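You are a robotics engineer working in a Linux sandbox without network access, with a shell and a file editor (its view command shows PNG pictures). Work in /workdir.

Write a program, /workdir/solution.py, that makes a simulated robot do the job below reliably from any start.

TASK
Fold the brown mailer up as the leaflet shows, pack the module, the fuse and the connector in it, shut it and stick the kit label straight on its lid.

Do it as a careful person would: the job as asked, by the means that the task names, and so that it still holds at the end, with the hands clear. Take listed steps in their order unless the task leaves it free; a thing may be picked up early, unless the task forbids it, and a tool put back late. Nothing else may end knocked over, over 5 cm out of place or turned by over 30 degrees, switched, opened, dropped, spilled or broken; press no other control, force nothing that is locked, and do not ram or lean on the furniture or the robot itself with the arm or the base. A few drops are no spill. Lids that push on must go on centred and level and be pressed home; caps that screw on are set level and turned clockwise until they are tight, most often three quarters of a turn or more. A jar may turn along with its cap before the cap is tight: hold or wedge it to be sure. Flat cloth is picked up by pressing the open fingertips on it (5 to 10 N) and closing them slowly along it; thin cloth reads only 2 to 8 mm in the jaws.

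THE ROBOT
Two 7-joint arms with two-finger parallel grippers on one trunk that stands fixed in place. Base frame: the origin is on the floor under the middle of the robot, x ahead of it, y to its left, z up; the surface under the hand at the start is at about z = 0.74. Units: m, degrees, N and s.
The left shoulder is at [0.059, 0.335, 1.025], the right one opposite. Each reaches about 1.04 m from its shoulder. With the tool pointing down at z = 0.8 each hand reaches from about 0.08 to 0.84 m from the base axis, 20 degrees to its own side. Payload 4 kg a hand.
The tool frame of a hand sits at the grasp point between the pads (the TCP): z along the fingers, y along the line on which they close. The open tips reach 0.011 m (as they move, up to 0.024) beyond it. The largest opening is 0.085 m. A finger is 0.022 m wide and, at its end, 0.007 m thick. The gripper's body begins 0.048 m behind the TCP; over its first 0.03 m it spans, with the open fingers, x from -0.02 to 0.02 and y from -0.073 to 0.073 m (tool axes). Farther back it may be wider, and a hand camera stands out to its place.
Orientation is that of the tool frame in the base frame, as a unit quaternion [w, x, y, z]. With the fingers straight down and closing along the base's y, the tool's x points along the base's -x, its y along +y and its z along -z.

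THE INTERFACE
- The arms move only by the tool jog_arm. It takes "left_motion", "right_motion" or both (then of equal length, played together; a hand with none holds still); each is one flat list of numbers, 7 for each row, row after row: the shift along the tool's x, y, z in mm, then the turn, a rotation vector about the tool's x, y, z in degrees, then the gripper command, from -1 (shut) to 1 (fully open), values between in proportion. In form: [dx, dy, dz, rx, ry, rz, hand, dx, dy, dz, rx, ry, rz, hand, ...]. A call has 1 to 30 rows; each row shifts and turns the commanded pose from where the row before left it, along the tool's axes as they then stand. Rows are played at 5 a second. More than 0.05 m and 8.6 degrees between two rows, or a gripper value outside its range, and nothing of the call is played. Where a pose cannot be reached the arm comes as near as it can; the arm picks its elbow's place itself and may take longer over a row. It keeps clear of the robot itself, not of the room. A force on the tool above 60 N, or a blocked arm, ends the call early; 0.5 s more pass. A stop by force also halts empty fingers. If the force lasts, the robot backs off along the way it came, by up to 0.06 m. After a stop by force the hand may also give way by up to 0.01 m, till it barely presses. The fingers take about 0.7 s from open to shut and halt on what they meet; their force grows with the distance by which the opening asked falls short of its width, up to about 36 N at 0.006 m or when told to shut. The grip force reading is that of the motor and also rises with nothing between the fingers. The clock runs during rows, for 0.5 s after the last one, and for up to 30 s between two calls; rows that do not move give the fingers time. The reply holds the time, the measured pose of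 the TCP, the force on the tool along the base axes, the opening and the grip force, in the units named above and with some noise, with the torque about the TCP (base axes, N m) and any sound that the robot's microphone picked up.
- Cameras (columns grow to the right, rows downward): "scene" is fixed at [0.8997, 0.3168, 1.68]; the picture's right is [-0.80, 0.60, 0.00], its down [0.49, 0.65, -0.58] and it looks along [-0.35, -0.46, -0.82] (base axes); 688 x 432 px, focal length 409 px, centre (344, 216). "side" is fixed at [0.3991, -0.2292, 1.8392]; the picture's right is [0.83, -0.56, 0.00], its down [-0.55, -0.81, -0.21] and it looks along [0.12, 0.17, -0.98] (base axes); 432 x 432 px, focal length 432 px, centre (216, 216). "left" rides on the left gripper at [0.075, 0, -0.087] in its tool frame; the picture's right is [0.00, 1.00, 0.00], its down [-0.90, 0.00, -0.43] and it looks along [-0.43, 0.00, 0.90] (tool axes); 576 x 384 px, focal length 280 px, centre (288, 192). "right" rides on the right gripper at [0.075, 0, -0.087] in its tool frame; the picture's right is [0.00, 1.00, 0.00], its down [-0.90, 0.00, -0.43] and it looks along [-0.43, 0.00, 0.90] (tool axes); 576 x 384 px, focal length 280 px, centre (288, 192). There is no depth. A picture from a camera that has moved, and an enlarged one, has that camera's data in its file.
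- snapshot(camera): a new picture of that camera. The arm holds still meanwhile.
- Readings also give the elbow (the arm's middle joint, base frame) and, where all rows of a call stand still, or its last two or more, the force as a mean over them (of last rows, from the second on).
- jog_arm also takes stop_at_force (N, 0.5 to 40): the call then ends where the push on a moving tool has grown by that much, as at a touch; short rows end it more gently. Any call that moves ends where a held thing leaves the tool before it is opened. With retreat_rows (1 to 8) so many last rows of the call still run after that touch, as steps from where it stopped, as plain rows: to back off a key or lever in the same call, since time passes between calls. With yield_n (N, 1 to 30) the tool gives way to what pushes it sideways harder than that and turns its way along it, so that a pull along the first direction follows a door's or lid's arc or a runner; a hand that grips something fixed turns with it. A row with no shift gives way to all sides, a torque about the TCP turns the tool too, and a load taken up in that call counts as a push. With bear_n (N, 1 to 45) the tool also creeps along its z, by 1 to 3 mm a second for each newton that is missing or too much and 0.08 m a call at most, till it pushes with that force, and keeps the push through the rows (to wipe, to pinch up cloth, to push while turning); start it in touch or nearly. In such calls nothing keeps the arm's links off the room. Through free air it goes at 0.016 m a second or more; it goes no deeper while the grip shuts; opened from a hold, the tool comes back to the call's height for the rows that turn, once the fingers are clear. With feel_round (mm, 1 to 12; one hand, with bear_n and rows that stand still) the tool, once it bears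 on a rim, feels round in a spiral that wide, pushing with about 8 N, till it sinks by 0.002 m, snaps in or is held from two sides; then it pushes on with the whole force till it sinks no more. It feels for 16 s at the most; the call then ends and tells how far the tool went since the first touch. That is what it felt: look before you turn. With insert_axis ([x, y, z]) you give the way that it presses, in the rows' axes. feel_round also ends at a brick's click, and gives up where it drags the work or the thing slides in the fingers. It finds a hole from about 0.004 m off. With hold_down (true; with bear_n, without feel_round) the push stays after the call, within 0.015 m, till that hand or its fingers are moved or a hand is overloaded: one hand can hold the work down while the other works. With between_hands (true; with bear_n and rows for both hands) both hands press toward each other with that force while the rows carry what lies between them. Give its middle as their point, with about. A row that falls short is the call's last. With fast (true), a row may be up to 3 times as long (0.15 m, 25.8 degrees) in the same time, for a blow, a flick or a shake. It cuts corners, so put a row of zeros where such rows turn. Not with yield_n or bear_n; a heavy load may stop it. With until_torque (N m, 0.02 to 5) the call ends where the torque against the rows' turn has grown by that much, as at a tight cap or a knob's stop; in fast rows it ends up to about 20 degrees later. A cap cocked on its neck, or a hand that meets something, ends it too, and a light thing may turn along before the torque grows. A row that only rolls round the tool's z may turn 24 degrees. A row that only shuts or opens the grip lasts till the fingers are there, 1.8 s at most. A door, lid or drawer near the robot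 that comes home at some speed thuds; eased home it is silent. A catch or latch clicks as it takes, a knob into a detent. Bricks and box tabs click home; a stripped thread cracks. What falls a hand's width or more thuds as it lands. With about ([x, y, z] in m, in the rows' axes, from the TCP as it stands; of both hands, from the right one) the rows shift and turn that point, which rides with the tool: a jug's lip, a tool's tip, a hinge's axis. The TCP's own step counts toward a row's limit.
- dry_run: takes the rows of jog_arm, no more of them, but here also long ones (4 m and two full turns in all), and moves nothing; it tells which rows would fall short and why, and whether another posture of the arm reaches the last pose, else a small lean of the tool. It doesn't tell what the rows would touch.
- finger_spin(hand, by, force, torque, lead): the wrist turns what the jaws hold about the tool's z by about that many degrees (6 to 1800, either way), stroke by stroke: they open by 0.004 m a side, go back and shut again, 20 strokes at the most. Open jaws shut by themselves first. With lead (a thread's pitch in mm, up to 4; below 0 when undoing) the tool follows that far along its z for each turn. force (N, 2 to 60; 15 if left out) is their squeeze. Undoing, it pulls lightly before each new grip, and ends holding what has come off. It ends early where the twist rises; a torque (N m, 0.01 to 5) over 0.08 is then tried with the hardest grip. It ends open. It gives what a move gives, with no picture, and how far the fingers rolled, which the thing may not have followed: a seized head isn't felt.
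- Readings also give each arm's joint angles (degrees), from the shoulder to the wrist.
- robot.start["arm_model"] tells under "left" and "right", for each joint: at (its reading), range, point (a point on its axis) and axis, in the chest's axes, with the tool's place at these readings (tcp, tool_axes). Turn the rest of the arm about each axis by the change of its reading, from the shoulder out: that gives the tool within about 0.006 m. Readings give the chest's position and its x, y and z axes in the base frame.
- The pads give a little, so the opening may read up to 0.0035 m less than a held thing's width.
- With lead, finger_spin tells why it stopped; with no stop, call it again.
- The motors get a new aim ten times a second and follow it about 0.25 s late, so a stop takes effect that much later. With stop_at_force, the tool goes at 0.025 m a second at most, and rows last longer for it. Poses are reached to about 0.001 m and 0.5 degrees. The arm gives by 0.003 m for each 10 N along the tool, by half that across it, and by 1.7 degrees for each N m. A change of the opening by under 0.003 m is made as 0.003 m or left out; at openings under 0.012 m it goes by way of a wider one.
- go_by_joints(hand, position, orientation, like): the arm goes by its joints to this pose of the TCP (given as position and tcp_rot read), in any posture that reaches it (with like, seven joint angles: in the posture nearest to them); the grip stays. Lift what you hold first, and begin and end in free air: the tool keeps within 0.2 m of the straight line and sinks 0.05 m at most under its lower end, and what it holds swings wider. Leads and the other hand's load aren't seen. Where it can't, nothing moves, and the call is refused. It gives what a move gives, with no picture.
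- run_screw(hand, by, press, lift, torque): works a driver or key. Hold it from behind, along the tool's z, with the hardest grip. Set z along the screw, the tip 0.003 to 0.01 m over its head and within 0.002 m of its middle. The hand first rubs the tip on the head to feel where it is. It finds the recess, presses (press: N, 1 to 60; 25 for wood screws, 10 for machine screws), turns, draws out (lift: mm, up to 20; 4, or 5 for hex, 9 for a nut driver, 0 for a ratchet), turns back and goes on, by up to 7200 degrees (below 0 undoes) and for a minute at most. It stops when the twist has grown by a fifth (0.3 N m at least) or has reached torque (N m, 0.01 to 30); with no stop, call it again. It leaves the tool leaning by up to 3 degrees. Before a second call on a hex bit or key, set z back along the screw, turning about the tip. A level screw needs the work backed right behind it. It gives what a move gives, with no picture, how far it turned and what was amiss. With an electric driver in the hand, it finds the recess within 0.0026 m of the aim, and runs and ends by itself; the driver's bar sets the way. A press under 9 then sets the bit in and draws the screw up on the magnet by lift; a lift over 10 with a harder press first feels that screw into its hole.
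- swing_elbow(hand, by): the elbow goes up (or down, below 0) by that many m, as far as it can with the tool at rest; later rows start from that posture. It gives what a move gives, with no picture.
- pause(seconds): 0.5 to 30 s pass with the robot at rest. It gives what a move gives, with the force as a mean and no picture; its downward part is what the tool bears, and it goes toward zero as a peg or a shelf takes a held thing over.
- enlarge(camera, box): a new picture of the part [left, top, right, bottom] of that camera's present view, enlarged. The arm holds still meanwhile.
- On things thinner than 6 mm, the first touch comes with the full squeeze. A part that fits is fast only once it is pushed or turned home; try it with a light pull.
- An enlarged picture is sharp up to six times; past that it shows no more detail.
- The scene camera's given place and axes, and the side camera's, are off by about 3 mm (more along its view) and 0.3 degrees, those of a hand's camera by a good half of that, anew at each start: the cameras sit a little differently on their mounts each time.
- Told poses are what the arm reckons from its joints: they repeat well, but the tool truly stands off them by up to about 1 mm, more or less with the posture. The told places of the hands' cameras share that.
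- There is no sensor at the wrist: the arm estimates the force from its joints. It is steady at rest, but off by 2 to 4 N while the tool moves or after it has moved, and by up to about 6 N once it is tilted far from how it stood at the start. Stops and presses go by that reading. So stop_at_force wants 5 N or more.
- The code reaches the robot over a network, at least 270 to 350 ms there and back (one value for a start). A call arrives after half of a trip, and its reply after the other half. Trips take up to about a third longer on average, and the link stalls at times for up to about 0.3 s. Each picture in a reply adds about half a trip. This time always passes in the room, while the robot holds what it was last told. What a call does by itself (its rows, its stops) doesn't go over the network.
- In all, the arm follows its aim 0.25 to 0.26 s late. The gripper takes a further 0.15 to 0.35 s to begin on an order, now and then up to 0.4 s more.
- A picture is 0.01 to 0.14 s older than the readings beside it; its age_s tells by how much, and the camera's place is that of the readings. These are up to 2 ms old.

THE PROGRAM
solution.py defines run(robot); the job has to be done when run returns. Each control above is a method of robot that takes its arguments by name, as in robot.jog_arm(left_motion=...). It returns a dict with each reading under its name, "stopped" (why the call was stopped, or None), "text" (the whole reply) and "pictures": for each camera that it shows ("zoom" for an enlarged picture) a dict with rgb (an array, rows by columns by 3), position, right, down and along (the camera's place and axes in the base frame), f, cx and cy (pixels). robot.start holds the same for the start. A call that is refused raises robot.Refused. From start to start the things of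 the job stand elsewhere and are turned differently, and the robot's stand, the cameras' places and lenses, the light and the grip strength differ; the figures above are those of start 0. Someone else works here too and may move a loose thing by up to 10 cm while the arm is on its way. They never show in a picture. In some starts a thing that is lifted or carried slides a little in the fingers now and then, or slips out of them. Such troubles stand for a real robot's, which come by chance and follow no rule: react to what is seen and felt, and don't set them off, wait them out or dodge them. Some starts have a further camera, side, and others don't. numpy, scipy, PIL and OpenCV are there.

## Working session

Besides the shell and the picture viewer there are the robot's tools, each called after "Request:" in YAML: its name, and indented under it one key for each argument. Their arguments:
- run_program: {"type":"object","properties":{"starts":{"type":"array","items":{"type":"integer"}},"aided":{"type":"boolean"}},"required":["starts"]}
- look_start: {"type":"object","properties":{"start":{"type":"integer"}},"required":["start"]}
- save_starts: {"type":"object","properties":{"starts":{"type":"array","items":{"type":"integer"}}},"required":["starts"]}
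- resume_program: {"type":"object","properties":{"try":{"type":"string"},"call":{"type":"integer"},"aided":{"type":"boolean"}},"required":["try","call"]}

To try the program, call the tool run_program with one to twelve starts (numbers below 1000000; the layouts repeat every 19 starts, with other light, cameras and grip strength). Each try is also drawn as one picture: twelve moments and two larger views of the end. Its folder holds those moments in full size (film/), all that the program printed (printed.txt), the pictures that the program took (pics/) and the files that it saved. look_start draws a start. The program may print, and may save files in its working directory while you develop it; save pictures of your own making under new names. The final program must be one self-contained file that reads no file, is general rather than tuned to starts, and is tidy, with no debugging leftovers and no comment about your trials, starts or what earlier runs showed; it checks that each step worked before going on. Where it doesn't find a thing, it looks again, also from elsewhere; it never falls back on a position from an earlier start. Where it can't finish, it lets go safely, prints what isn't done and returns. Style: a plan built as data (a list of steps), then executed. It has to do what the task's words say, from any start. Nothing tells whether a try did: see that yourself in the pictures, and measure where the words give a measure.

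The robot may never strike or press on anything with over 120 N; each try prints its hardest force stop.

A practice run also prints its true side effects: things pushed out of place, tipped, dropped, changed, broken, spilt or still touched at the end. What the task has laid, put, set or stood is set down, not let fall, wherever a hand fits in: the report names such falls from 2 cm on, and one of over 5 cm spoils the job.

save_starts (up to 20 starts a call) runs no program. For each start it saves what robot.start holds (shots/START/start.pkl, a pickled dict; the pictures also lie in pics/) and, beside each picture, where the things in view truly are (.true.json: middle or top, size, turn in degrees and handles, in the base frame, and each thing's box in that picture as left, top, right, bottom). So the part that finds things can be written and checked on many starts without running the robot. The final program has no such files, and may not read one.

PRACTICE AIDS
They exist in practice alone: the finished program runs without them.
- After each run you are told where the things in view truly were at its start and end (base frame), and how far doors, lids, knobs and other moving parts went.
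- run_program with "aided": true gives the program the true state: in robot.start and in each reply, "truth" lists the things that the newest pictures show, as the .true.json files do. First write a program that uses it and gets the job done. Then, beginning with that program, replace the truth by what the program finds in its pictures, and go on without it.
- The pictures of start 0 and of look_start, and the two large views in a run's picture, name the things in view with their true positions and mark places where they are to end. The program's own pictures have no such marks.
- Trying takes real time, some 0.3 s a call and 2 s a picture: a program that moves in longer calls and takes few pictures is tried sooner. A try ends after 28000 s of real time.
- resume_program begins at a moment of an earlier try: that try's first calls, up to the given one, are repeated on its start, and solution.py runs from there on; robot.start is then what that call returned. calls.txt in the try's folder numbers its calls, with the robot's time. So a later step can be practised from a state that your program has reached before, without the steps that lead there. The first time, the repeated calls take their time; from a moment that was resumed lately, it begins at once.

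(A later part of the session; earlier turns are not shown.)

```bash
cd /workdir; cat src/10_base.py src/15_blank.py src/20_arms.py
```

```text
"""Fold the mailer, pack the three parts, shut the lid and stick the kit label on it.

Lengths are in mm, angles in degrees. The mailer's frame has its origin under the middle
of its floor, x along its length, y from the front wall to the back wall, and z up.
"""
import re
from collections import namedtuple
from contextlib import suppress
from itertools import product

import cv2
import numpy as np
from scipy import ndimage
from scipy.optimize import minimize
from scipy.spatial import KDTree
from scipy.spatial.transform import Rotation

X, Y, Z = np.eye(3)
HANDS = ("left", "right")
OTHER = {"left": "right", "right": "left"}
OUTWARD = {"left": 1, "right": -1}  # the sign of the base's y on each hand's side
OPEN = 85.0                         # the largest opening
HIGH = 290.0                        # travel height of the grasp point over the table


class Trouble(Exception):
    """A step went wrong, and may be tried again."""


# ---------------------------------------------------------------- geometry

def sin(angle):
    return np.sin(np.radians(angle))


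def cos(angle):
    return np.cos(np.radians(angle))


def wrap(angle, period=360):
    return (angle + period / 2) % period - period / 2


def norm(v):
    return np.linalg.norm(v, axis=-1)


def unit(v):
    return v / norm(v)[..., None]


def heading(v):
    return np.degrees(np.arctan2(v[..., 1], v[..., 0]))


def rotation(vector):
    return cv2.Rodrigues(np.radians(vector))[0]


def steps(start, end, size):
    """Values from after start up to end, at most size apart."""
    count = max(1, int(np.ceil(np.abs(np.subtract(end, start)).max() / size)))
    return np.linspace(start, end, count + 1)[1:]


def through(keys, size):
    """Values from the first key through all others, at most size apart."""
    keys = np.array(keys, float)
    return [keys[0]] + [k for a, b in zip(keys, keys[1:]) for k in steps(a, b, size)]


def lean(towards, angle, camera):
    """Tool axes with the wrist leaning from upright one way, and the camera on a given side."""
    z = -towards * sin(angle) - Z * cos(angle)
    x = unit(camera - z * (camera @ z))
    return np.c_[x, np.cross(z, x), z]


def upright(axes):
    """The nearest tool axes that point straight down."""
    axis = np.cross(axes[:, 2], -Z)
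    angle = np.degrees(np.arctan2(norm(axis), -axes[2, 2]))
    return rotation(axis / (norm(axis) + 1e-9) * angle) @ axes


def tip_reach(gap):
    """How far the fingertips stand beyond the grasp point at this opening."""
    return np.sqrt(57.15 ** 2 - (gap / 2 - 4.9) ** 2) - 32.84


class Pose(namedtuple("Pose", "at axes gap rows", defaults=[1])):
    """A place and turn of the grasp point, an opening, and the fewest rows to get there."""

    def shift(self, by):
        return self._replace(at=self.at + by)

    def back(self, distance):
        return self.shift(-distance * self.axes[:, 2])

    def grip(self, gap):
        return self._replace(gap=gap)

    def slow(self, rows):
        return self._replace(rows=rows)


class Frame:
    """A level frame in which the fingertips' places are given; side -1 mirrors its x."""

    def __init__(self, origin, yaw, side=1):
        self.origin, self.yaw, self.side = np.array(origin, float), float(yaw), side
        self.axes = rotation(Z * self.yaw) * [side, 1, 1]

    def to_base(self, points):
        return self.origin + np.asarray(points, float) @ self.axes.T

    def from_base(self, points):
        return (np.asarray(points, float) - self.origin) @ self.axes

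    def shifted(self, by):
        return Frame(self.to_base(by), self.yaw, self.side)

    def tip(self, point, axes, gap=0.0, finger=None):
        """The pose with the point between the tips, or at the pad edge on the finger's side."""
        across = 0 if finger is None else np.sign(axes[:, 1] @ finger)
        offset = axes @ [0, across * gap / 2, tip_reach(gap)]
        return Pose(self.to_base(point - offset), self.axes @ axes * [1, self.side, 1], gap)

    def touch(self, point, push, axes):
        """The pose in which the shut fingertips touch a face at the point, pushing one way."""
        x, y, z = push @ axes
        depth = 7 * abs(x) + 6.3 * abs(y) + 4 * np.hypot(x, z)
        return self.tip(point - push * depth + 4 * axes[:, 2], axes)


# ---------------------------------------------------------------- the mailer's shape

CARD = 3.0  # its thickness
Panel = namedtuple("Panel", "parent outward hinge outline")
EAR = np.array([(87.4, 59.3), (135, 59.3), (139, 62.5), (139, 96), (114, 110), (87.4, 111.5)])
PANELS = {  # the half of the flat blank with x over 0, in convex pieces
    "floor": Panel(None, X, 0, [(0, -56.5), (90.8, -56.5), (90.8, 56.5), (0, 56.5)]),
    "front": Panel("floor", -Y, 56.5, [(0, -56.5), (87.4, -56.5), (87.4, -113.6), (12, -113.6),
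                                       (0, -101)]),
    "back": Panel("floor", Y, 56.5, [(0, 56.5), (87.4, 56.5), (87.4, 114.5), (0, 114.5)]),
    "lid": Panel("back", Y, 114.5, [(0, 114.5), (79.7, 114.5), (79.7, 224.2), (0, 224.2)]),
    "flap": Panel("lid", Y, 224.2, [(0, 224.2), (74.7, 224.2), (74.7, 252), (72.5, 262),
                                    (68, 268), (62, 272.5), (52, 274.3), (0, 274.3)]),
    "front ear": Panel("front", X, 87.4, EAR * [1, -1]),
    "back ear": Panel("back", X, 87.4, EAR),
    "wing": Panel("lid", X, 79.7, [(79.7, 116.5), (87, 118), (97, 123.5), (106, 132), (116, 144),
                                   (127.5, 163), (127.5, 200), (79.7, 216)]),
    "outer": Panel("floor", X, 90.8, [(90.8, -57.2), (148.9, -57.2), (148.9, 57.2), (90.8, 57.2)]),
    "strip": Panel("outer", X, 148.9, [(148.9, -53.7), (155.7, -53.4), (155.7, 53.4),
                                       (148.9, 53.7)]),
    "inner": Panel("strip", X, 155.7, [(155.7, -53.4), (210.5, -50.5), (212, -30), (212, 30),
                                       (210.5, 50.5), (155.7, 53.4)]),
}
SPINE = ("front", "back", "lid", "flap")  # the panels that both halves share


def crease(name, side):
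    return name if name in SPINE else (name, side)


def folded(name, angles):
    """The turn and the shift that take a panel from the flat blank to its folded place."""
    parent, outward, hinge, _ = PANELS[name]
    if parent is None:
        return np.eye(3), np.zeros(3)
    turn, shift = folded(parent, angles)
    own = rotation(np.array([outward[1], -outward[0], 0]) * angles.get(name, 0))
    pivot = outward * hinge + Z * CARD / 2
    return turn @ own, turn @ (pivot - own @ pivot) + shift


def on_panel(name, angles, out, across=0.0):
    """A point in a panel's middle plane, the way out from its crease, and its inner normal."""
    _, outward, hinge, _ = PANELS[name]
    turn, shift = folded(name, angles)
    flat = outward * (hinge + out) + across * (X + Y - abs(outward)) + Z * CARD / 2
    return turn @ flat + shift, turn @ outward, turn @ Z


def slab(outline, thickness):
    return np.array([(x, y, z) for x, y in outline for z in (0, thickness)])


def pieces(creases):
    """The corners of each piece of card in the mailer's frame, for given crease angles."""
    found = []
    for side in (1, -1):
        angles = {name: creases.get(crease(name, side), 0) for name in PANELS}
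        for name, panel in PANELS.items():
            turn, shift = folded(name, angles)
            found.append((slab(panel.outline, CARD) @ turn.T + shift) * [side, 1, 1])
    return found



# ---------------------------------------------------------------- the arms

class Arms:
    """Moves both hands, and keeps track of the poses that they were told."""

    def __init__(self, robot):
        self.robot = robot
        self.readings = robot.start
        self.table = 740.0
        self.clicks = 0
        self.aim = {hand: self.measured(hand) for hand in HANDS}
        chest = np.array(robot.start["chest axes"]), np.array(robot.start["chest position"])
        self.shoulder = {}
        for hand in HANDS:
            model = robot.start["arm_model"][hand]
            joints = 1000 * (np.array(model["point"][1::2] + [model["tcp"]]) @ chest[0] + chest[1])
            self.shoulder[hand] = joints[0]
            self.links = norm(np.diff(joints, axis=0))

    def call(self, control, **arguments):
        try:
            self.readings = getattr(self.robot, control)(**arguments)
        except self.robot.Refused as refusal:
            raise Trouble(str(refusal)) from refusal
        self.clicks += str(self.readings.get("heard")).count("click")

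    def read(self, hand, name):
        return np.array(self.readings[f"{hand}_{name}"], float)

    def gap(self, hand):
        return 1000 * float(self.read(hand, "finger_gap"))

    def measured(self, hand):
        axes = Rotation.from_quat(np.roll(self.read(hand, "tcp_rot"), -1)).as_matrix()
        return Pose(1000 * self.read(hand, "position"), axes, min(self.gap(hand), OPEN))

    def lag(self, hand):
        """How far the hand stands from its aim: the arm gives in proportion to its load."""
        return self.measured(hand).at - self.aim[hand].at

    def trim(self, hand):
        """In free air, count the hand's sag out of the moves to come."""
        self.aim[hand] = self.measured(hand).grip(self.aim[hand].gap)

    def wait(self, seconds):
        self.call("pause", seconds=seconds)

    def split(self, hand, path, stride):
        rows, last = [], self.aim[hand]
        for pose in path:
            turn = Rotation.from_matrix(last.axes.T @ pose.axes).as_rotvec(degrees=True)
            count = int(np.ceil(max(pose.rows, norm(pose.at - last.at) / stride, norm(turn) / 8.2)))
            rows += [Pose(last.at + (pose.at - last.at) * k, last.axes @ rotation(turn * k),
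                          pose.gap) for k in np.arange(1, count + 1) / count]
            last = pose
        return rows

    def encode(self, hand, rows):
        numbers = []
        for last, pose in zip([self.aim[hand]] + rows, rows):
            turn = Rotation.from_matrix(last.axes.T @ pose.axes).as_rotvec(degrees=True)
            grip = np.clip(2 * pose.gap / OPEN - 1, -1, 1)
            numbers += [*((pose.at - last.at) @ last.axes), *turn, grip]
        return [float(n) for n in numbers]

    def move(self, paths, stride=30):
        """Play a list of poses for one hand or both. A hand with none keeps its push."""
        shortfalls = 0
        while any(paths.values()):
            rows = {hand: self.split(hand, path, stride) for hand, path in paths.items() if path}
            count = min(30, max(map(len, rows.values())))
            batch = {hand: (r + r[-1:] * count)[:count] for hand, r in rows.items()}
            self.call("jog_arm", **{f"{hand}_motion": self.encode(hand, r)
                                    for hand, r in batch.items()})
            stop = self.readings["stopped"]
            short = {hand: text for hand in rows for key, text in self.readings.items()
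                     if key.startswith(hand) and "out of reach" in key}
            ended = re.findall(r"row (\d+)", " ".join([stop or "", *short.values()]))
            played = min(map(int, ended), default=count)
            self.aim.update({hand: r[played - 1] for hand, r in batch.items()})
            paths = {hand: r[played:] for hand, r in rows.items()}
            for hand in HANDS if stop else short:
                if stop:
                    paths[hand] = [self.aim[hand]] + paths.get(hand, [])
                self.trim(hand)
            if stop and "left the tool" not in stop:  # the steps check their own holds
                raise Trouble(stop)
            for hand in short:
                shortfalls += 1
                if shortfalls > 5:
                    raise Trouble(f"the {hand} hand can't reach its pose")
                self.lift_elbow(hand, 5, 30)

    def swing(self, hand, wrist):
        """The ways up and outward in which the elbow can stand off the line to this wrist."""
        along = unit(wrist - self.shoulder[hand])
        top = unit(Z - along * along[..., 2:])
        return along, top, np.cross(top, along) * OUTWARD[hand]

    def lift_elbow(self, hand, inward, outward):
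        """Bring up an elbow that has wandered, so that it stays clear of trunk and other arm."""
        _, top, side = self.swing(hand, self.aim[hand].back(self.links[2]).at)
        elbow = 1000 * self.read(hand, "elbow") - self.shoulder[hand]
        if not -inward < heading(np.array([elbow @ top, elbow @ side])) < outward:
            self.call("swing_elbow", hand=hand, by=0.3)

    def go(self, hand, *path):
        self.move({hand: list(path)})

    def settle(self, hand, pose, rounds=2, limit=14):
        """Aim past the arm's give, until the hand truly stands at the pose."""
        for _ in range(rounds):
            extra = -self.lag(hand)
            self.go(hand, pose.shift(extra * min(1, limit / (norm(extra) + 1e-6))).slow(3))

    def press(self, hand, force):
        """Bring the downward push of a hand that already bears on something to this force."""
        bearing, give = self.read(hand, "force")[2], self.lag(hand)[2]
        if bearing < 5:
            raise Trouble(f"the {hand} hand found nothing to bear on")
        deeper = np.clip(give * (force / bearing - 1), -10, 16)
        self.go(hand, self.aim[hand].shift(-Z * deeper).slow(4))

    def above(self, hand, pose, height=HIGH):
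        """Upright over a pose's wrist, drawn in towards the shoulder as the reach demands."""
        at, axes = np.r_[pose.back(150).at[:2], self.table + height], upright(pose.axes)
        way = np.linspace(at, np.r_[self.shoulder[hand][:2], at[2]], 80)[:30]
        return Pose(way[np.argmax(self.slack(hand, way, axes) > 5)], axes, pose.gap)

    def roll(self, hand, pose):
        """About how far the last joint stands from the middle of its range at this pose."""
        return wrap(heading(upright(pose.axes)[:, 0]) - heading(pose.at - self.shoulder[hand]))

    def route(self, hand, goal):
        """Straight up to the goal's height, then across, turning the way that the wrist can."""
        aim = self.aim[hand]
        start = self.above(hand, aim, max(goal.at[2], aim.at[2]) - self.table)
        wrist = aim.back(self.links[2]).at
        forearm = heading(wrist - 1000 * self.read(hand, "elbow"))
        yaw = heading(start.axes[:, 0])
        turn = (self.roll(hand, goal) + heading(goal.at - self.shoulder[hand])
                - wrap(yaw - forearm) - forearm)
        count = int(max(abs(turn) / 8, norm(goal.at - start.at) / 45)) + 1
        tilt = Rotation.from_matrix(upright(goal.axes).T @ goal.axes).as_rotvec(degrees=True)
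        return [start] + [Pose(start.at + (goal.at - start.at) * k,
                               rotation(Z * turn * k) @ start.axes @ rotation(tilt * k), goal.gap)
                          for k in np.arange(1, count + 1) / count]

    def travel(self, goals):
        self.move({hand: self.route(hand, goal) for hand, goal in goals.items()}, 45)
        for hand in goals:
            self.lift_elbow(hand, 15, 40)

    def approach(self, hand, *path):
        """Travel to over the first pose, then follow the poses through free air."""
        self.travel({hand: self.above(hand, path[0])})
        self.go(hand, *path, path[-1])
        self.lift_elbow(hand, 15, 180)
        self.trim(hand)

    def withdraw(self, hand, distance, gap=None):
        """Ease off what the hand bears on, open it if asked, and back out along its fingers."""
        eased = self.measured(hand).shift(Z).grip(self.aim[hand].gap)
        loose = eased.grip(eased.gap if gap is None else gap)
        self.go(hand, eased.slow(3), loose.slow(5), loose.back(distance))

    def viewpoint(self, hand, target, camera=X, distance=HIGH):
        """A pose that points at the target, as upright as the arm's reach allows."""
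        home = unit((self.shoulder[hand] - target) * [1, 1, 0])
        poses = [Pose(target, lean(home, angle, camera), OPEN).back(distance / cos(angle))
                 for angle in sorted(range(-25, 41, 5), key=abs)]
        return max(poses, key=lambda pose: min(12, self.slack(hand, pose.at, pose.axes)))

    def resting(self, hand):
        at = np.array([380, 380 * OUTWARD[hand], self.table + HIGH])
        return Pose(at, lean(X, 0, X), self.aim[hand].gap)

    def slack(self, hand, at, axes):
        """Degrees that the elbow and the wrist have to spare, for any number of places."""
        upper, fore, tool = self.links
        wrist = at - tool * axes[:, 2]
        span, (along, top, outward) = norm(wrist - self.shoulder[hand]), self.swing(hand, wrist)
        bend = np.degrees(np.arccos(np.clip((span ** 2 - upper ** 2 - fore ** 2)
                                            / (2 * upper * fore), -1, 1)))
        ahead = np.clip((span ** 2 + fore ** 2 - upper ** 2) / (2 * span * fore), -1, 1)[..., None]
        forearms = [along * ahead - (top * cos(a) + outward * sin(a)) * np.sqrt(1 - ahead ** 2)
                    for a in range(-30, 61, 15)]
        kink = np.degrees(np.arccos(np.clip((forearms @ axes[:, 2]).max(0), -1, 1)))
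        return np.minimum.reduce([145 - bend, bend - 12, 117 - kink])
```

```bash
cd /workdir; cat src/70_pack.py src/80_plan.py src/90_run.py
```

```text
    # ---- the parts

    def seek(self, name):
        """Look for a part where it last was, then all over the table."""
        last = self.sight.parts[name].origin
        for x, y in [last[:2], (450, 330), (620, 200), (400, 60), (450, -150)]:
            hand = "left" if y > -120 else "right"
            self.rest(OTHER[hand])
            found = self.sight.find_parts([self.view(hand, np.array([x, y, last[2]]))])
            self.sight.parts.update(found)
            if name in found:
                return
        raise Trouble(f"the {name} isn't to be seen")

    def pick(self, name):
        """Take a part by its long sides; gives the hand, and how far it had to lean."""
        arms, sight = self.arms, self.sight
        width = PARTS[name][1]
        for _ in range(4):
            known = sight.parts[name]
            hand = "left" if known.origin[1] > -120 else "right"
            away = heading(known.origin - arms.shoulder[hand])
            part = Frame(known.origin, away + wrap(known.yaw - away, 180))
            self.rest(OTHER[hand])
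            hover = arms.viewpoint(hand, part.origin, part.axes @ X, 150)
            arms.approach(hand, hover)
            seen = sight.find_parts([sight.snap(hand)]).get(name)
            if seen is None:
                self.seek(name)
                continue
            sight.parts[name] = seen
            if norm(seen.origin - known.origin) < 25:
                break
        else:
            raise Trouble(f"the {name} doesn't stay put")
        part = sight.parts[name] = Frame(seen.origin, part.yaw + wrap(seen.yaw - part.yaw, 180))
        tilt = max(sorted(range(-35, 36, 5), key=abs),
                   key=lambda tilt: min(4, arms.slack(hand, *on_part(part, tilt)[:2])))
        shut, loose = (on_part(part, tilt, width).grip(gap) for gap in (0, width + 18))
        arms.go(hand, loose.shift(Z * 40).slow(4))
        arms.trim(hand)
        arms.go(hand, loose.slow(4), shut.slow(6))
        self.way_back[hand] = [shut.shift(Z * 110), shut.shift(Z * 15), shut.shift(Z).slow(3),
                               loose.slow(5)]
        arms.go(hand, shut.shift(Z * 15).slow(3), shut.shift(Z * 35).slow(2))
        self.check_held(hand, name)
        return hand, tilt

    def check_held(self, hand, name):
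        if not min(PARTS[name][1:]) - 8 < self.arms.gap(hand) < PARTS[name][1] + 6:
            del self.way_back[hand]
            raise Trouble(f"the {name} isn't in the fingers")

    def set_down(self, hand, name, pose, height, via=None):
        """Carry a part to a pose, no higher than need be, and let it go there."""
        arms = self.arms
        width = arms.gap(hand)
        pose = pose.shift(pose.axes[:, 2] * (tip_reach(0) - tip_reach(width)))
        over = pose.shift(Z * height)
        mailer = KDTree(self.sight.frame().to_base(skin(self.sight.state)))
        first = over if via is None else over.shift(via)
        points = np.vstack([hull(step) - Z * 12 for step in arms.route(hand, first)])
        if mailer.query(points)[0].min() < 25 or self.room.clearance(points).min() < 10:
            arms.travel({hand: arms.above(hand, first)})
        else:
            arms.travel({hand: first})
        arms.go(hand, first, over)
        arms.trim(hand)
        self.check_held(hand, name)
        arms.go(hand, pose.shift(Z * 14), pose.slow(4))
        self.check_held(hand, name)
        del self.way_back[hand]
        arms.go(hand, pose.grip(width + 9).slow(5), over.grip(width + 9))

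    def pack(self, name, x):
        """Set a part crosswise on the floor, the hand leaning clear of the walls and the lid."""
        length, width, _ = PARTS[name]
        if name in self.packed("left"):
            return
        hand, tilt = self.pick(name)
        if tilt:  # only an upright hand fits into the tray
            taken = self.sight.frame().to_base(taken_up(self.sight.state, tray_stances()))
            self.park(name, taken, hand, tilt)
            hand, tilt = self.pick(name)
        if tilt:
            raise Trouble(f"the {name} can't be taken from straight above")
        frame, tilt = self.sight.frame(), 14 * np.sign(x)
        axes = rotation(X * 5) @ lean(-X, tilt, -Y)
        z = CARD + 1 + GRASP + width / 2 * abs(sin(tilt)) + length / 2 * sin(5)
        via = frame.axes @ [190 * OUTWARD[hand] - x, -40, 0]
        self.set_down(hand, name, frame.tip(np.array([x, 2, z]), axes), 75, via)
        self.arms.go(hand, self.arms.aim[hand].shift(frame.axes @ [0, -25, 60]))
        if name not in self.packed(hand):
            raise Trouble(f"the {name} isn't in the tray")

    def packed(self, hand):
        view = self.view(hand, self.sight.frame().to_base(-Y * 60))
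        self.sight.update([view])
        frame = self.sight.frame()
        return [name for name, part in self.sight.find_parts([view]).items()
                if (abs(frame.from_base(part.origin)[:2]) < [70, 30]).all()]

    # ---- the lid

    def fold_wing(self, side):
        arms, sight, hand = self.arms, self.sight, side_hand(side)
        holder = OTHER[hand]
        self.rest(hand)
        grip = self.pinch_flap(holder, -side, -10, 0)
        arms.go(holder, grip.shift(-Z * 8).slow(3))
        frame, angles = sight.frame(side), sight.angles(side)

        def pushing(angle, off=0):
            return behind(frame, "wing", {**angles, "wing": angle}, 39, 180.5, lean(X, 55, -Y), off)

        start, outward = pushing(0, 12), frame.axes @ X
        arms.approach(hand, start.shift(outward * 70 + Z * 100), start.shift(outward * 50 + Z * 10))
        arms.go(hand, start)
        self.overfold(hand, pushing, 0, 152, 80)
        arms.go(hand, pushing(80).shift(outward * 70 + Z * 10))
        self.let_go(holder)
        self.look(HANDS, {("wing", side): 92})
        self.require("the lid's wing", ("wing", side), 75, 120)

    def pinch_flap(self, hand, side, out, slant):
        arms, sight = self.arms, self.sight
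        self.look([hand])
        frame, angles = sight.frame(side), sight.angles()
        wide, shut = (on_flap(frame, angles, out, slant, gap) for gap in (40, 0))
        arms.travel({hand: arms.above(hand, wide, HIGH + 20)})
        arms.go(hand, wide.back(75 - out).slow(2))
        arms.trim(hand)
        arms.go(hand, wide, wide, shut.slow(6))
        if not 1.2 < arms.gap(hand) < 7:
            raise Trouble("the fingers missed the flap")
        return shut

    def hold_rim(self, side):
        """Bear on the top of a side wall, out of the lid's way."""
        hand = side_hand(side)
        self.look([hand])
        frame = self.sight.frame(side)
        pose = frame.tip(np.array([93.5, 0, 62]), lean(X, 30, X), OPEN)
        self.arms.approach(hand, pose.shift(frame.axes @ [60, 0, 170]),
                           pose.shift(frame.axes @ [8, 0, 22]))
        self.bear(hand, pose, 25)

    def fold_flap(self):
        arms, sight = self.arms, self.sight
        self.rest("left")
        self.hold_rim(-1)
        self.pinch_flap("left", 1, 14, 35)
        frame, now = sight.frame(), sight.angles()

        def bending(lid, flap, gap=0):
            return on_flap(frame, {"back": 89, "lid": lid, "flap": flap}, 14, 35, gap)

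        keys = [(now["lid"] + now["back"] - 89, now["flap"]), (-6, 20), (-12, 45), (-15, 72)]
        arms.go("left", *[bending(*key) for key in through(keys, 5)])
        arms.wait(5)
        loose = bending(-5, 44, 24)
        arms.go("left", *[bending(*key) for key in steps((-15, 72), (-5, 44), 5)], loose.slow(5),
                loose.back(60))
        self.look(["left"], {"flap": 39})
        self.let_go("right")
        self.require("the flap", "flap", 25, 75)

    def open_lid(self):
        """Push a half-shut lid back by the edge of its flap, until it stays upright."""
        frame, angles = self.sight.frame(), self.sight.angles()

        def pushing(lid):
            edge, _, _ = on_panel("flap", {**angles, "lid": lid}, LENGTH["flap"])
            return frame.touch(edge - Z * 12, Y, lean(X, 0, X))

        start = pushing(angles["lid"]).shift(frame.axes @ Y * -12)
        self.arms.approach("left", start.shift(Z * 100), start)
        self.overfold("left", pushing, angles["lid"], -35, 5)
        self.arms.go("left", pushing(5).shift(frame.axes @ [0, -20, 40]))
        self.look(["left"], {"lid": 0, "flap": angles["flap"]})
        self.require("the lid", "lid", -15, 15)

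    def shut_lid(self):
        """Draw the lid over by its flap, lead the flap in behind the front wall, press it home."""
        arms, sight = self.arms, self.sight
        self.look(HANDS, {key: sight.state[key] for key in ("lid", "flap")})
        self.rest("left")
        self.hold_rim(-1)
        self.look(["left"])
        if sight.state["lid"] > 15:
            self.open_lid()
        frame, now = sight.frame(), sight.angles()
        hooks = [(now["lid"] + now["back"] - 90, now["flap"], 38, 0), (12, 52, 39, 0),
                 (24, 66, 40, 0), (30, 82, 40, 0), (36, 98, 39, 0), (44, 112, 38, 10)]
        spans = [(44, 112, 38, 45), (56, 114, 33, 36), (64, 114, 29, 33), (72, 109, 26, 33)]
        pushes = [(72, 28, 36), (73, 20, 56), (80, 10, 66), (90, 3, 66)]
        arms.approach("left", hooking(frame, *hooks[0]).shift(Z * 50), hooking(frame, *hooks[0], 8))
        arms.go("left", *[hooking(frame, *key) for key in through(hooks[:4], 4)])
        if norm(arms.lag("left")) > 9:
            raise Trouble("the flap doesn't bend")
        arms.go("left", *[hooking(frame, *key) for key in through(hooks[3:], 4)[1:]],
                *[spanning(frame, *key) for key in through(spans, 2.5)[1:]],
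                *[on_lid(frame, *key) for key in through(pushes, 2.5)[1:]])
        home = on_lid(frame, *pushes[-1])
        arms.go("left", home.shift(-Z * 5).slow(4))
        arms.wait(6)
        arms.go("left", home.shift(Z * 10).slow(4))
        self.let_go("right")
        self.look(HANDS, {"lid": 90, "flap": 90})
        self.require("the lid", "lid", 84, 97)
        sight.state["flap"] = 90

    # ---- the label

    def label_grasp(self):
        """The hand, and the swing and tilt with which it best gets at a free corner."""
        arms, options = self.arms, []
        mailer = KDTree(self.sight.frame().to_base(skin(self.sight.state)))
        for hand, swing, tilt in product(HANDS, (0, -15, -30, -45), (75, 70, 65)):
            poses = sum(peeling(self.label, hand, swing, tilt), [])
            points = np.vstack([hull(pose)[8:] for pose in poses])
            reach = min(arms.slack(hand, pose.at, pose.axes) for pose in poses)
            room = min(self.room.clearance(points[points[:, 2] > arms.table + 80]).min(),
                       mailer.query(points)[0].min() - 30, norm(points[:, :2]).min() - 180)
            crossing = OUTWARD[hand] * self.label.origin[1] < 0
            score = min(reach, room / 3, 8) + swing / 15 + tilt / 4 - 7 * crossing
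            options.append((score, hand, swing, tilt))
        return max(options)[1:]

    def take_label(self):
        """Pinch the label at a corner that stands out from the feeder, and peel it off."""
        arms, sight = self.arms, self.sight
        hand = "right" if self.label.origin[1] < 0 else "left"
        self.rest(OTHER[hand])
        for distance in (HIGH - FEEDER, 150):
            view = self.view(hand, self.label.to_base(Y * 25), X, distance)
            guess = sight.spot_label([view]) or self.label
            self.label = nudged(guess, *sight.fit_label(view, guess))
        self.rest(hand)
        hand, swing, tilt = self.label_grasp()
        way_in, (loose, shut), way_up = peeling(self.label, hand, swing, tilt)
        arms.approach(hand, *way_in)
        arms.go(hand, loose.slow(4), shut.slow(6))
        self.way_back[hand] = [way_up[-1], shut.slow(8), loose.slow(5)]
        arms.go(hand, *way_up)
        self.grasp = hand, swing

    def label_place(self, side):
        mailer = self.sight.frame()
        return Frame(mailer.to_base([0, 1.6, 59]), mailer.yaw + 180, side)

    def lay_label(self):
        """Bring the label over the lid, see how it hangs, pin it down and slide the fingers out."""
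        arms, sight = self.arms, self.sight
        if self.pinned:
            return
        if self.grasp is None:
            self.take_label()
        hand, swing = self.grasp
        pin = OTHER[hand]
        place = frame = self.label_place(-OUTWARD[hand])

        def laying(back, height, gap=0):
            return at_corner(frame, swing, 65, gap, back, -Z).shift(Z * height)

        arms.go(hand, laying(0, 140), laying(0, 90))
        arms.trim(hand)
        view = self.view(pin, place.to_base(-X * 110), distance=HIGH - 59)
        sight.update([view])
        if norm(self.label_place(1).origin - place.origin) > 5:
            raise Trouble("the mailer has been moved")
        try:
            frame = nudged(place, *-sight.fit_label(view, place.shifted(Z * 90), True))
        except Trouble:
            self.grasp = None
            raise
        pinning = dabbing(place, -22, 0)
        arms.approach(pin, pinning.shift(Z * 110))
        arms.go(hand, laying(-8, 40).slow(4), laying(-4, 25).slow(3), laying(-1, 11).slow(3))
        arms.go(pin, pinning.shift(Z * 15), pinning.shift(-Z * 6).slow(4))
        self.way_back, self.grasp, self.pinned = {}, None, True
        arms.go(hand, laying(-1, 11, 14).slow(5), laying(13, 11, 14).slow(4),
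                laying(38, 11, 14).slow(4), laying(60, 45, 14))
        arms.withdraw(pin, 50)
        self.rest(*HANDS)

    def press_label(self):
        """Press the label down all over, and see that it lies straight."""
        place = self.label_place(1)
        self.arms.approach("left", dabbing(place, -36, 22).shift(Z * 30))
        self.arms.go("left", *[dabbing(place, x, y).shift(Z * z).slow(2) for x in (-36, -12, 12, 36)
                               for y in (22, 0, -22) for z in (8, -5, -5, 8)])
        view = self.view("left", place.origin, distance=190)
        self.rest("left")
        self.sight.update([view])
        x, y, yaw = self.sight.fit_label(view, self.label_place(1))
        if max(abs(x), abs(y)) > 15 or abs(yaw) > 5:
            raise Trouble("the label isn't straight on the lid")

# ---------------------------------------------------------------- the plan

PLAN = [
    ("find the mailer, the parts and the label", Job.survey),
    ("make room to work", Job.clear_way),
    ("lay the blank sideways", Job.lay_sideways),
    ("raise the back wall", Job.raise_back),
    ("raise the front wall", Job.raise_front),
    ("turn the lid towards the robot", Job.turn_to_robot),
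    ("fold in the first two ears", Job.fold_ears, 1),
    ("fold in the other two ears", Job.fold_ears, -1),
    ("raise the first side wall", Job.raise_side, -1),
    ("raise the other side wall", Job.raise_side, 1),
    ("roll in the first side wall", Job.roll_side, 1),
    ("roll in the other side wall", Job.roll_side, -1),
    ("pack the module", Job.pack, "module", 0),
    ("pack the fuse", Job.pack, "fuse", -53),
    ("pack the connector", Job.pack, "connector", 53),
    ("fold the lid's first wing", Job.fold_wing, 1),
    ("fold the lid's other wing", Job.fold_wing, -1),
    ("fold the flap", Job.fold_flap),
    ("shut the lid", Job.shut_lid),
    ("lay the label on the lid", Job.lay_label),
    ("press the label down", Job.press_label),
]
TRIES = 4


def carry_out(job, text, step, *arguments):
    """Try a step a few times, getting the hands clear after each failure."""
    for attempt in range(1, TRIES + 1):
        try:
            step(job, *arguments)
            return True
        except Trouble as trouble:
            print(f"Trying to {text}: {trouble}.")
            job.recover(for_good=attempt == TRIES)
    return False


def run(robot):
    job = Job(robot)
    for done, step in enumerate(PLAN):
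        if not carry_out(job, *step):
            print("Not done: " + "; ".join(text for text, *_ in PLAN[done:]) + ".")
            return
    print("The mailer is folded, packed, shut and labelled.")
```

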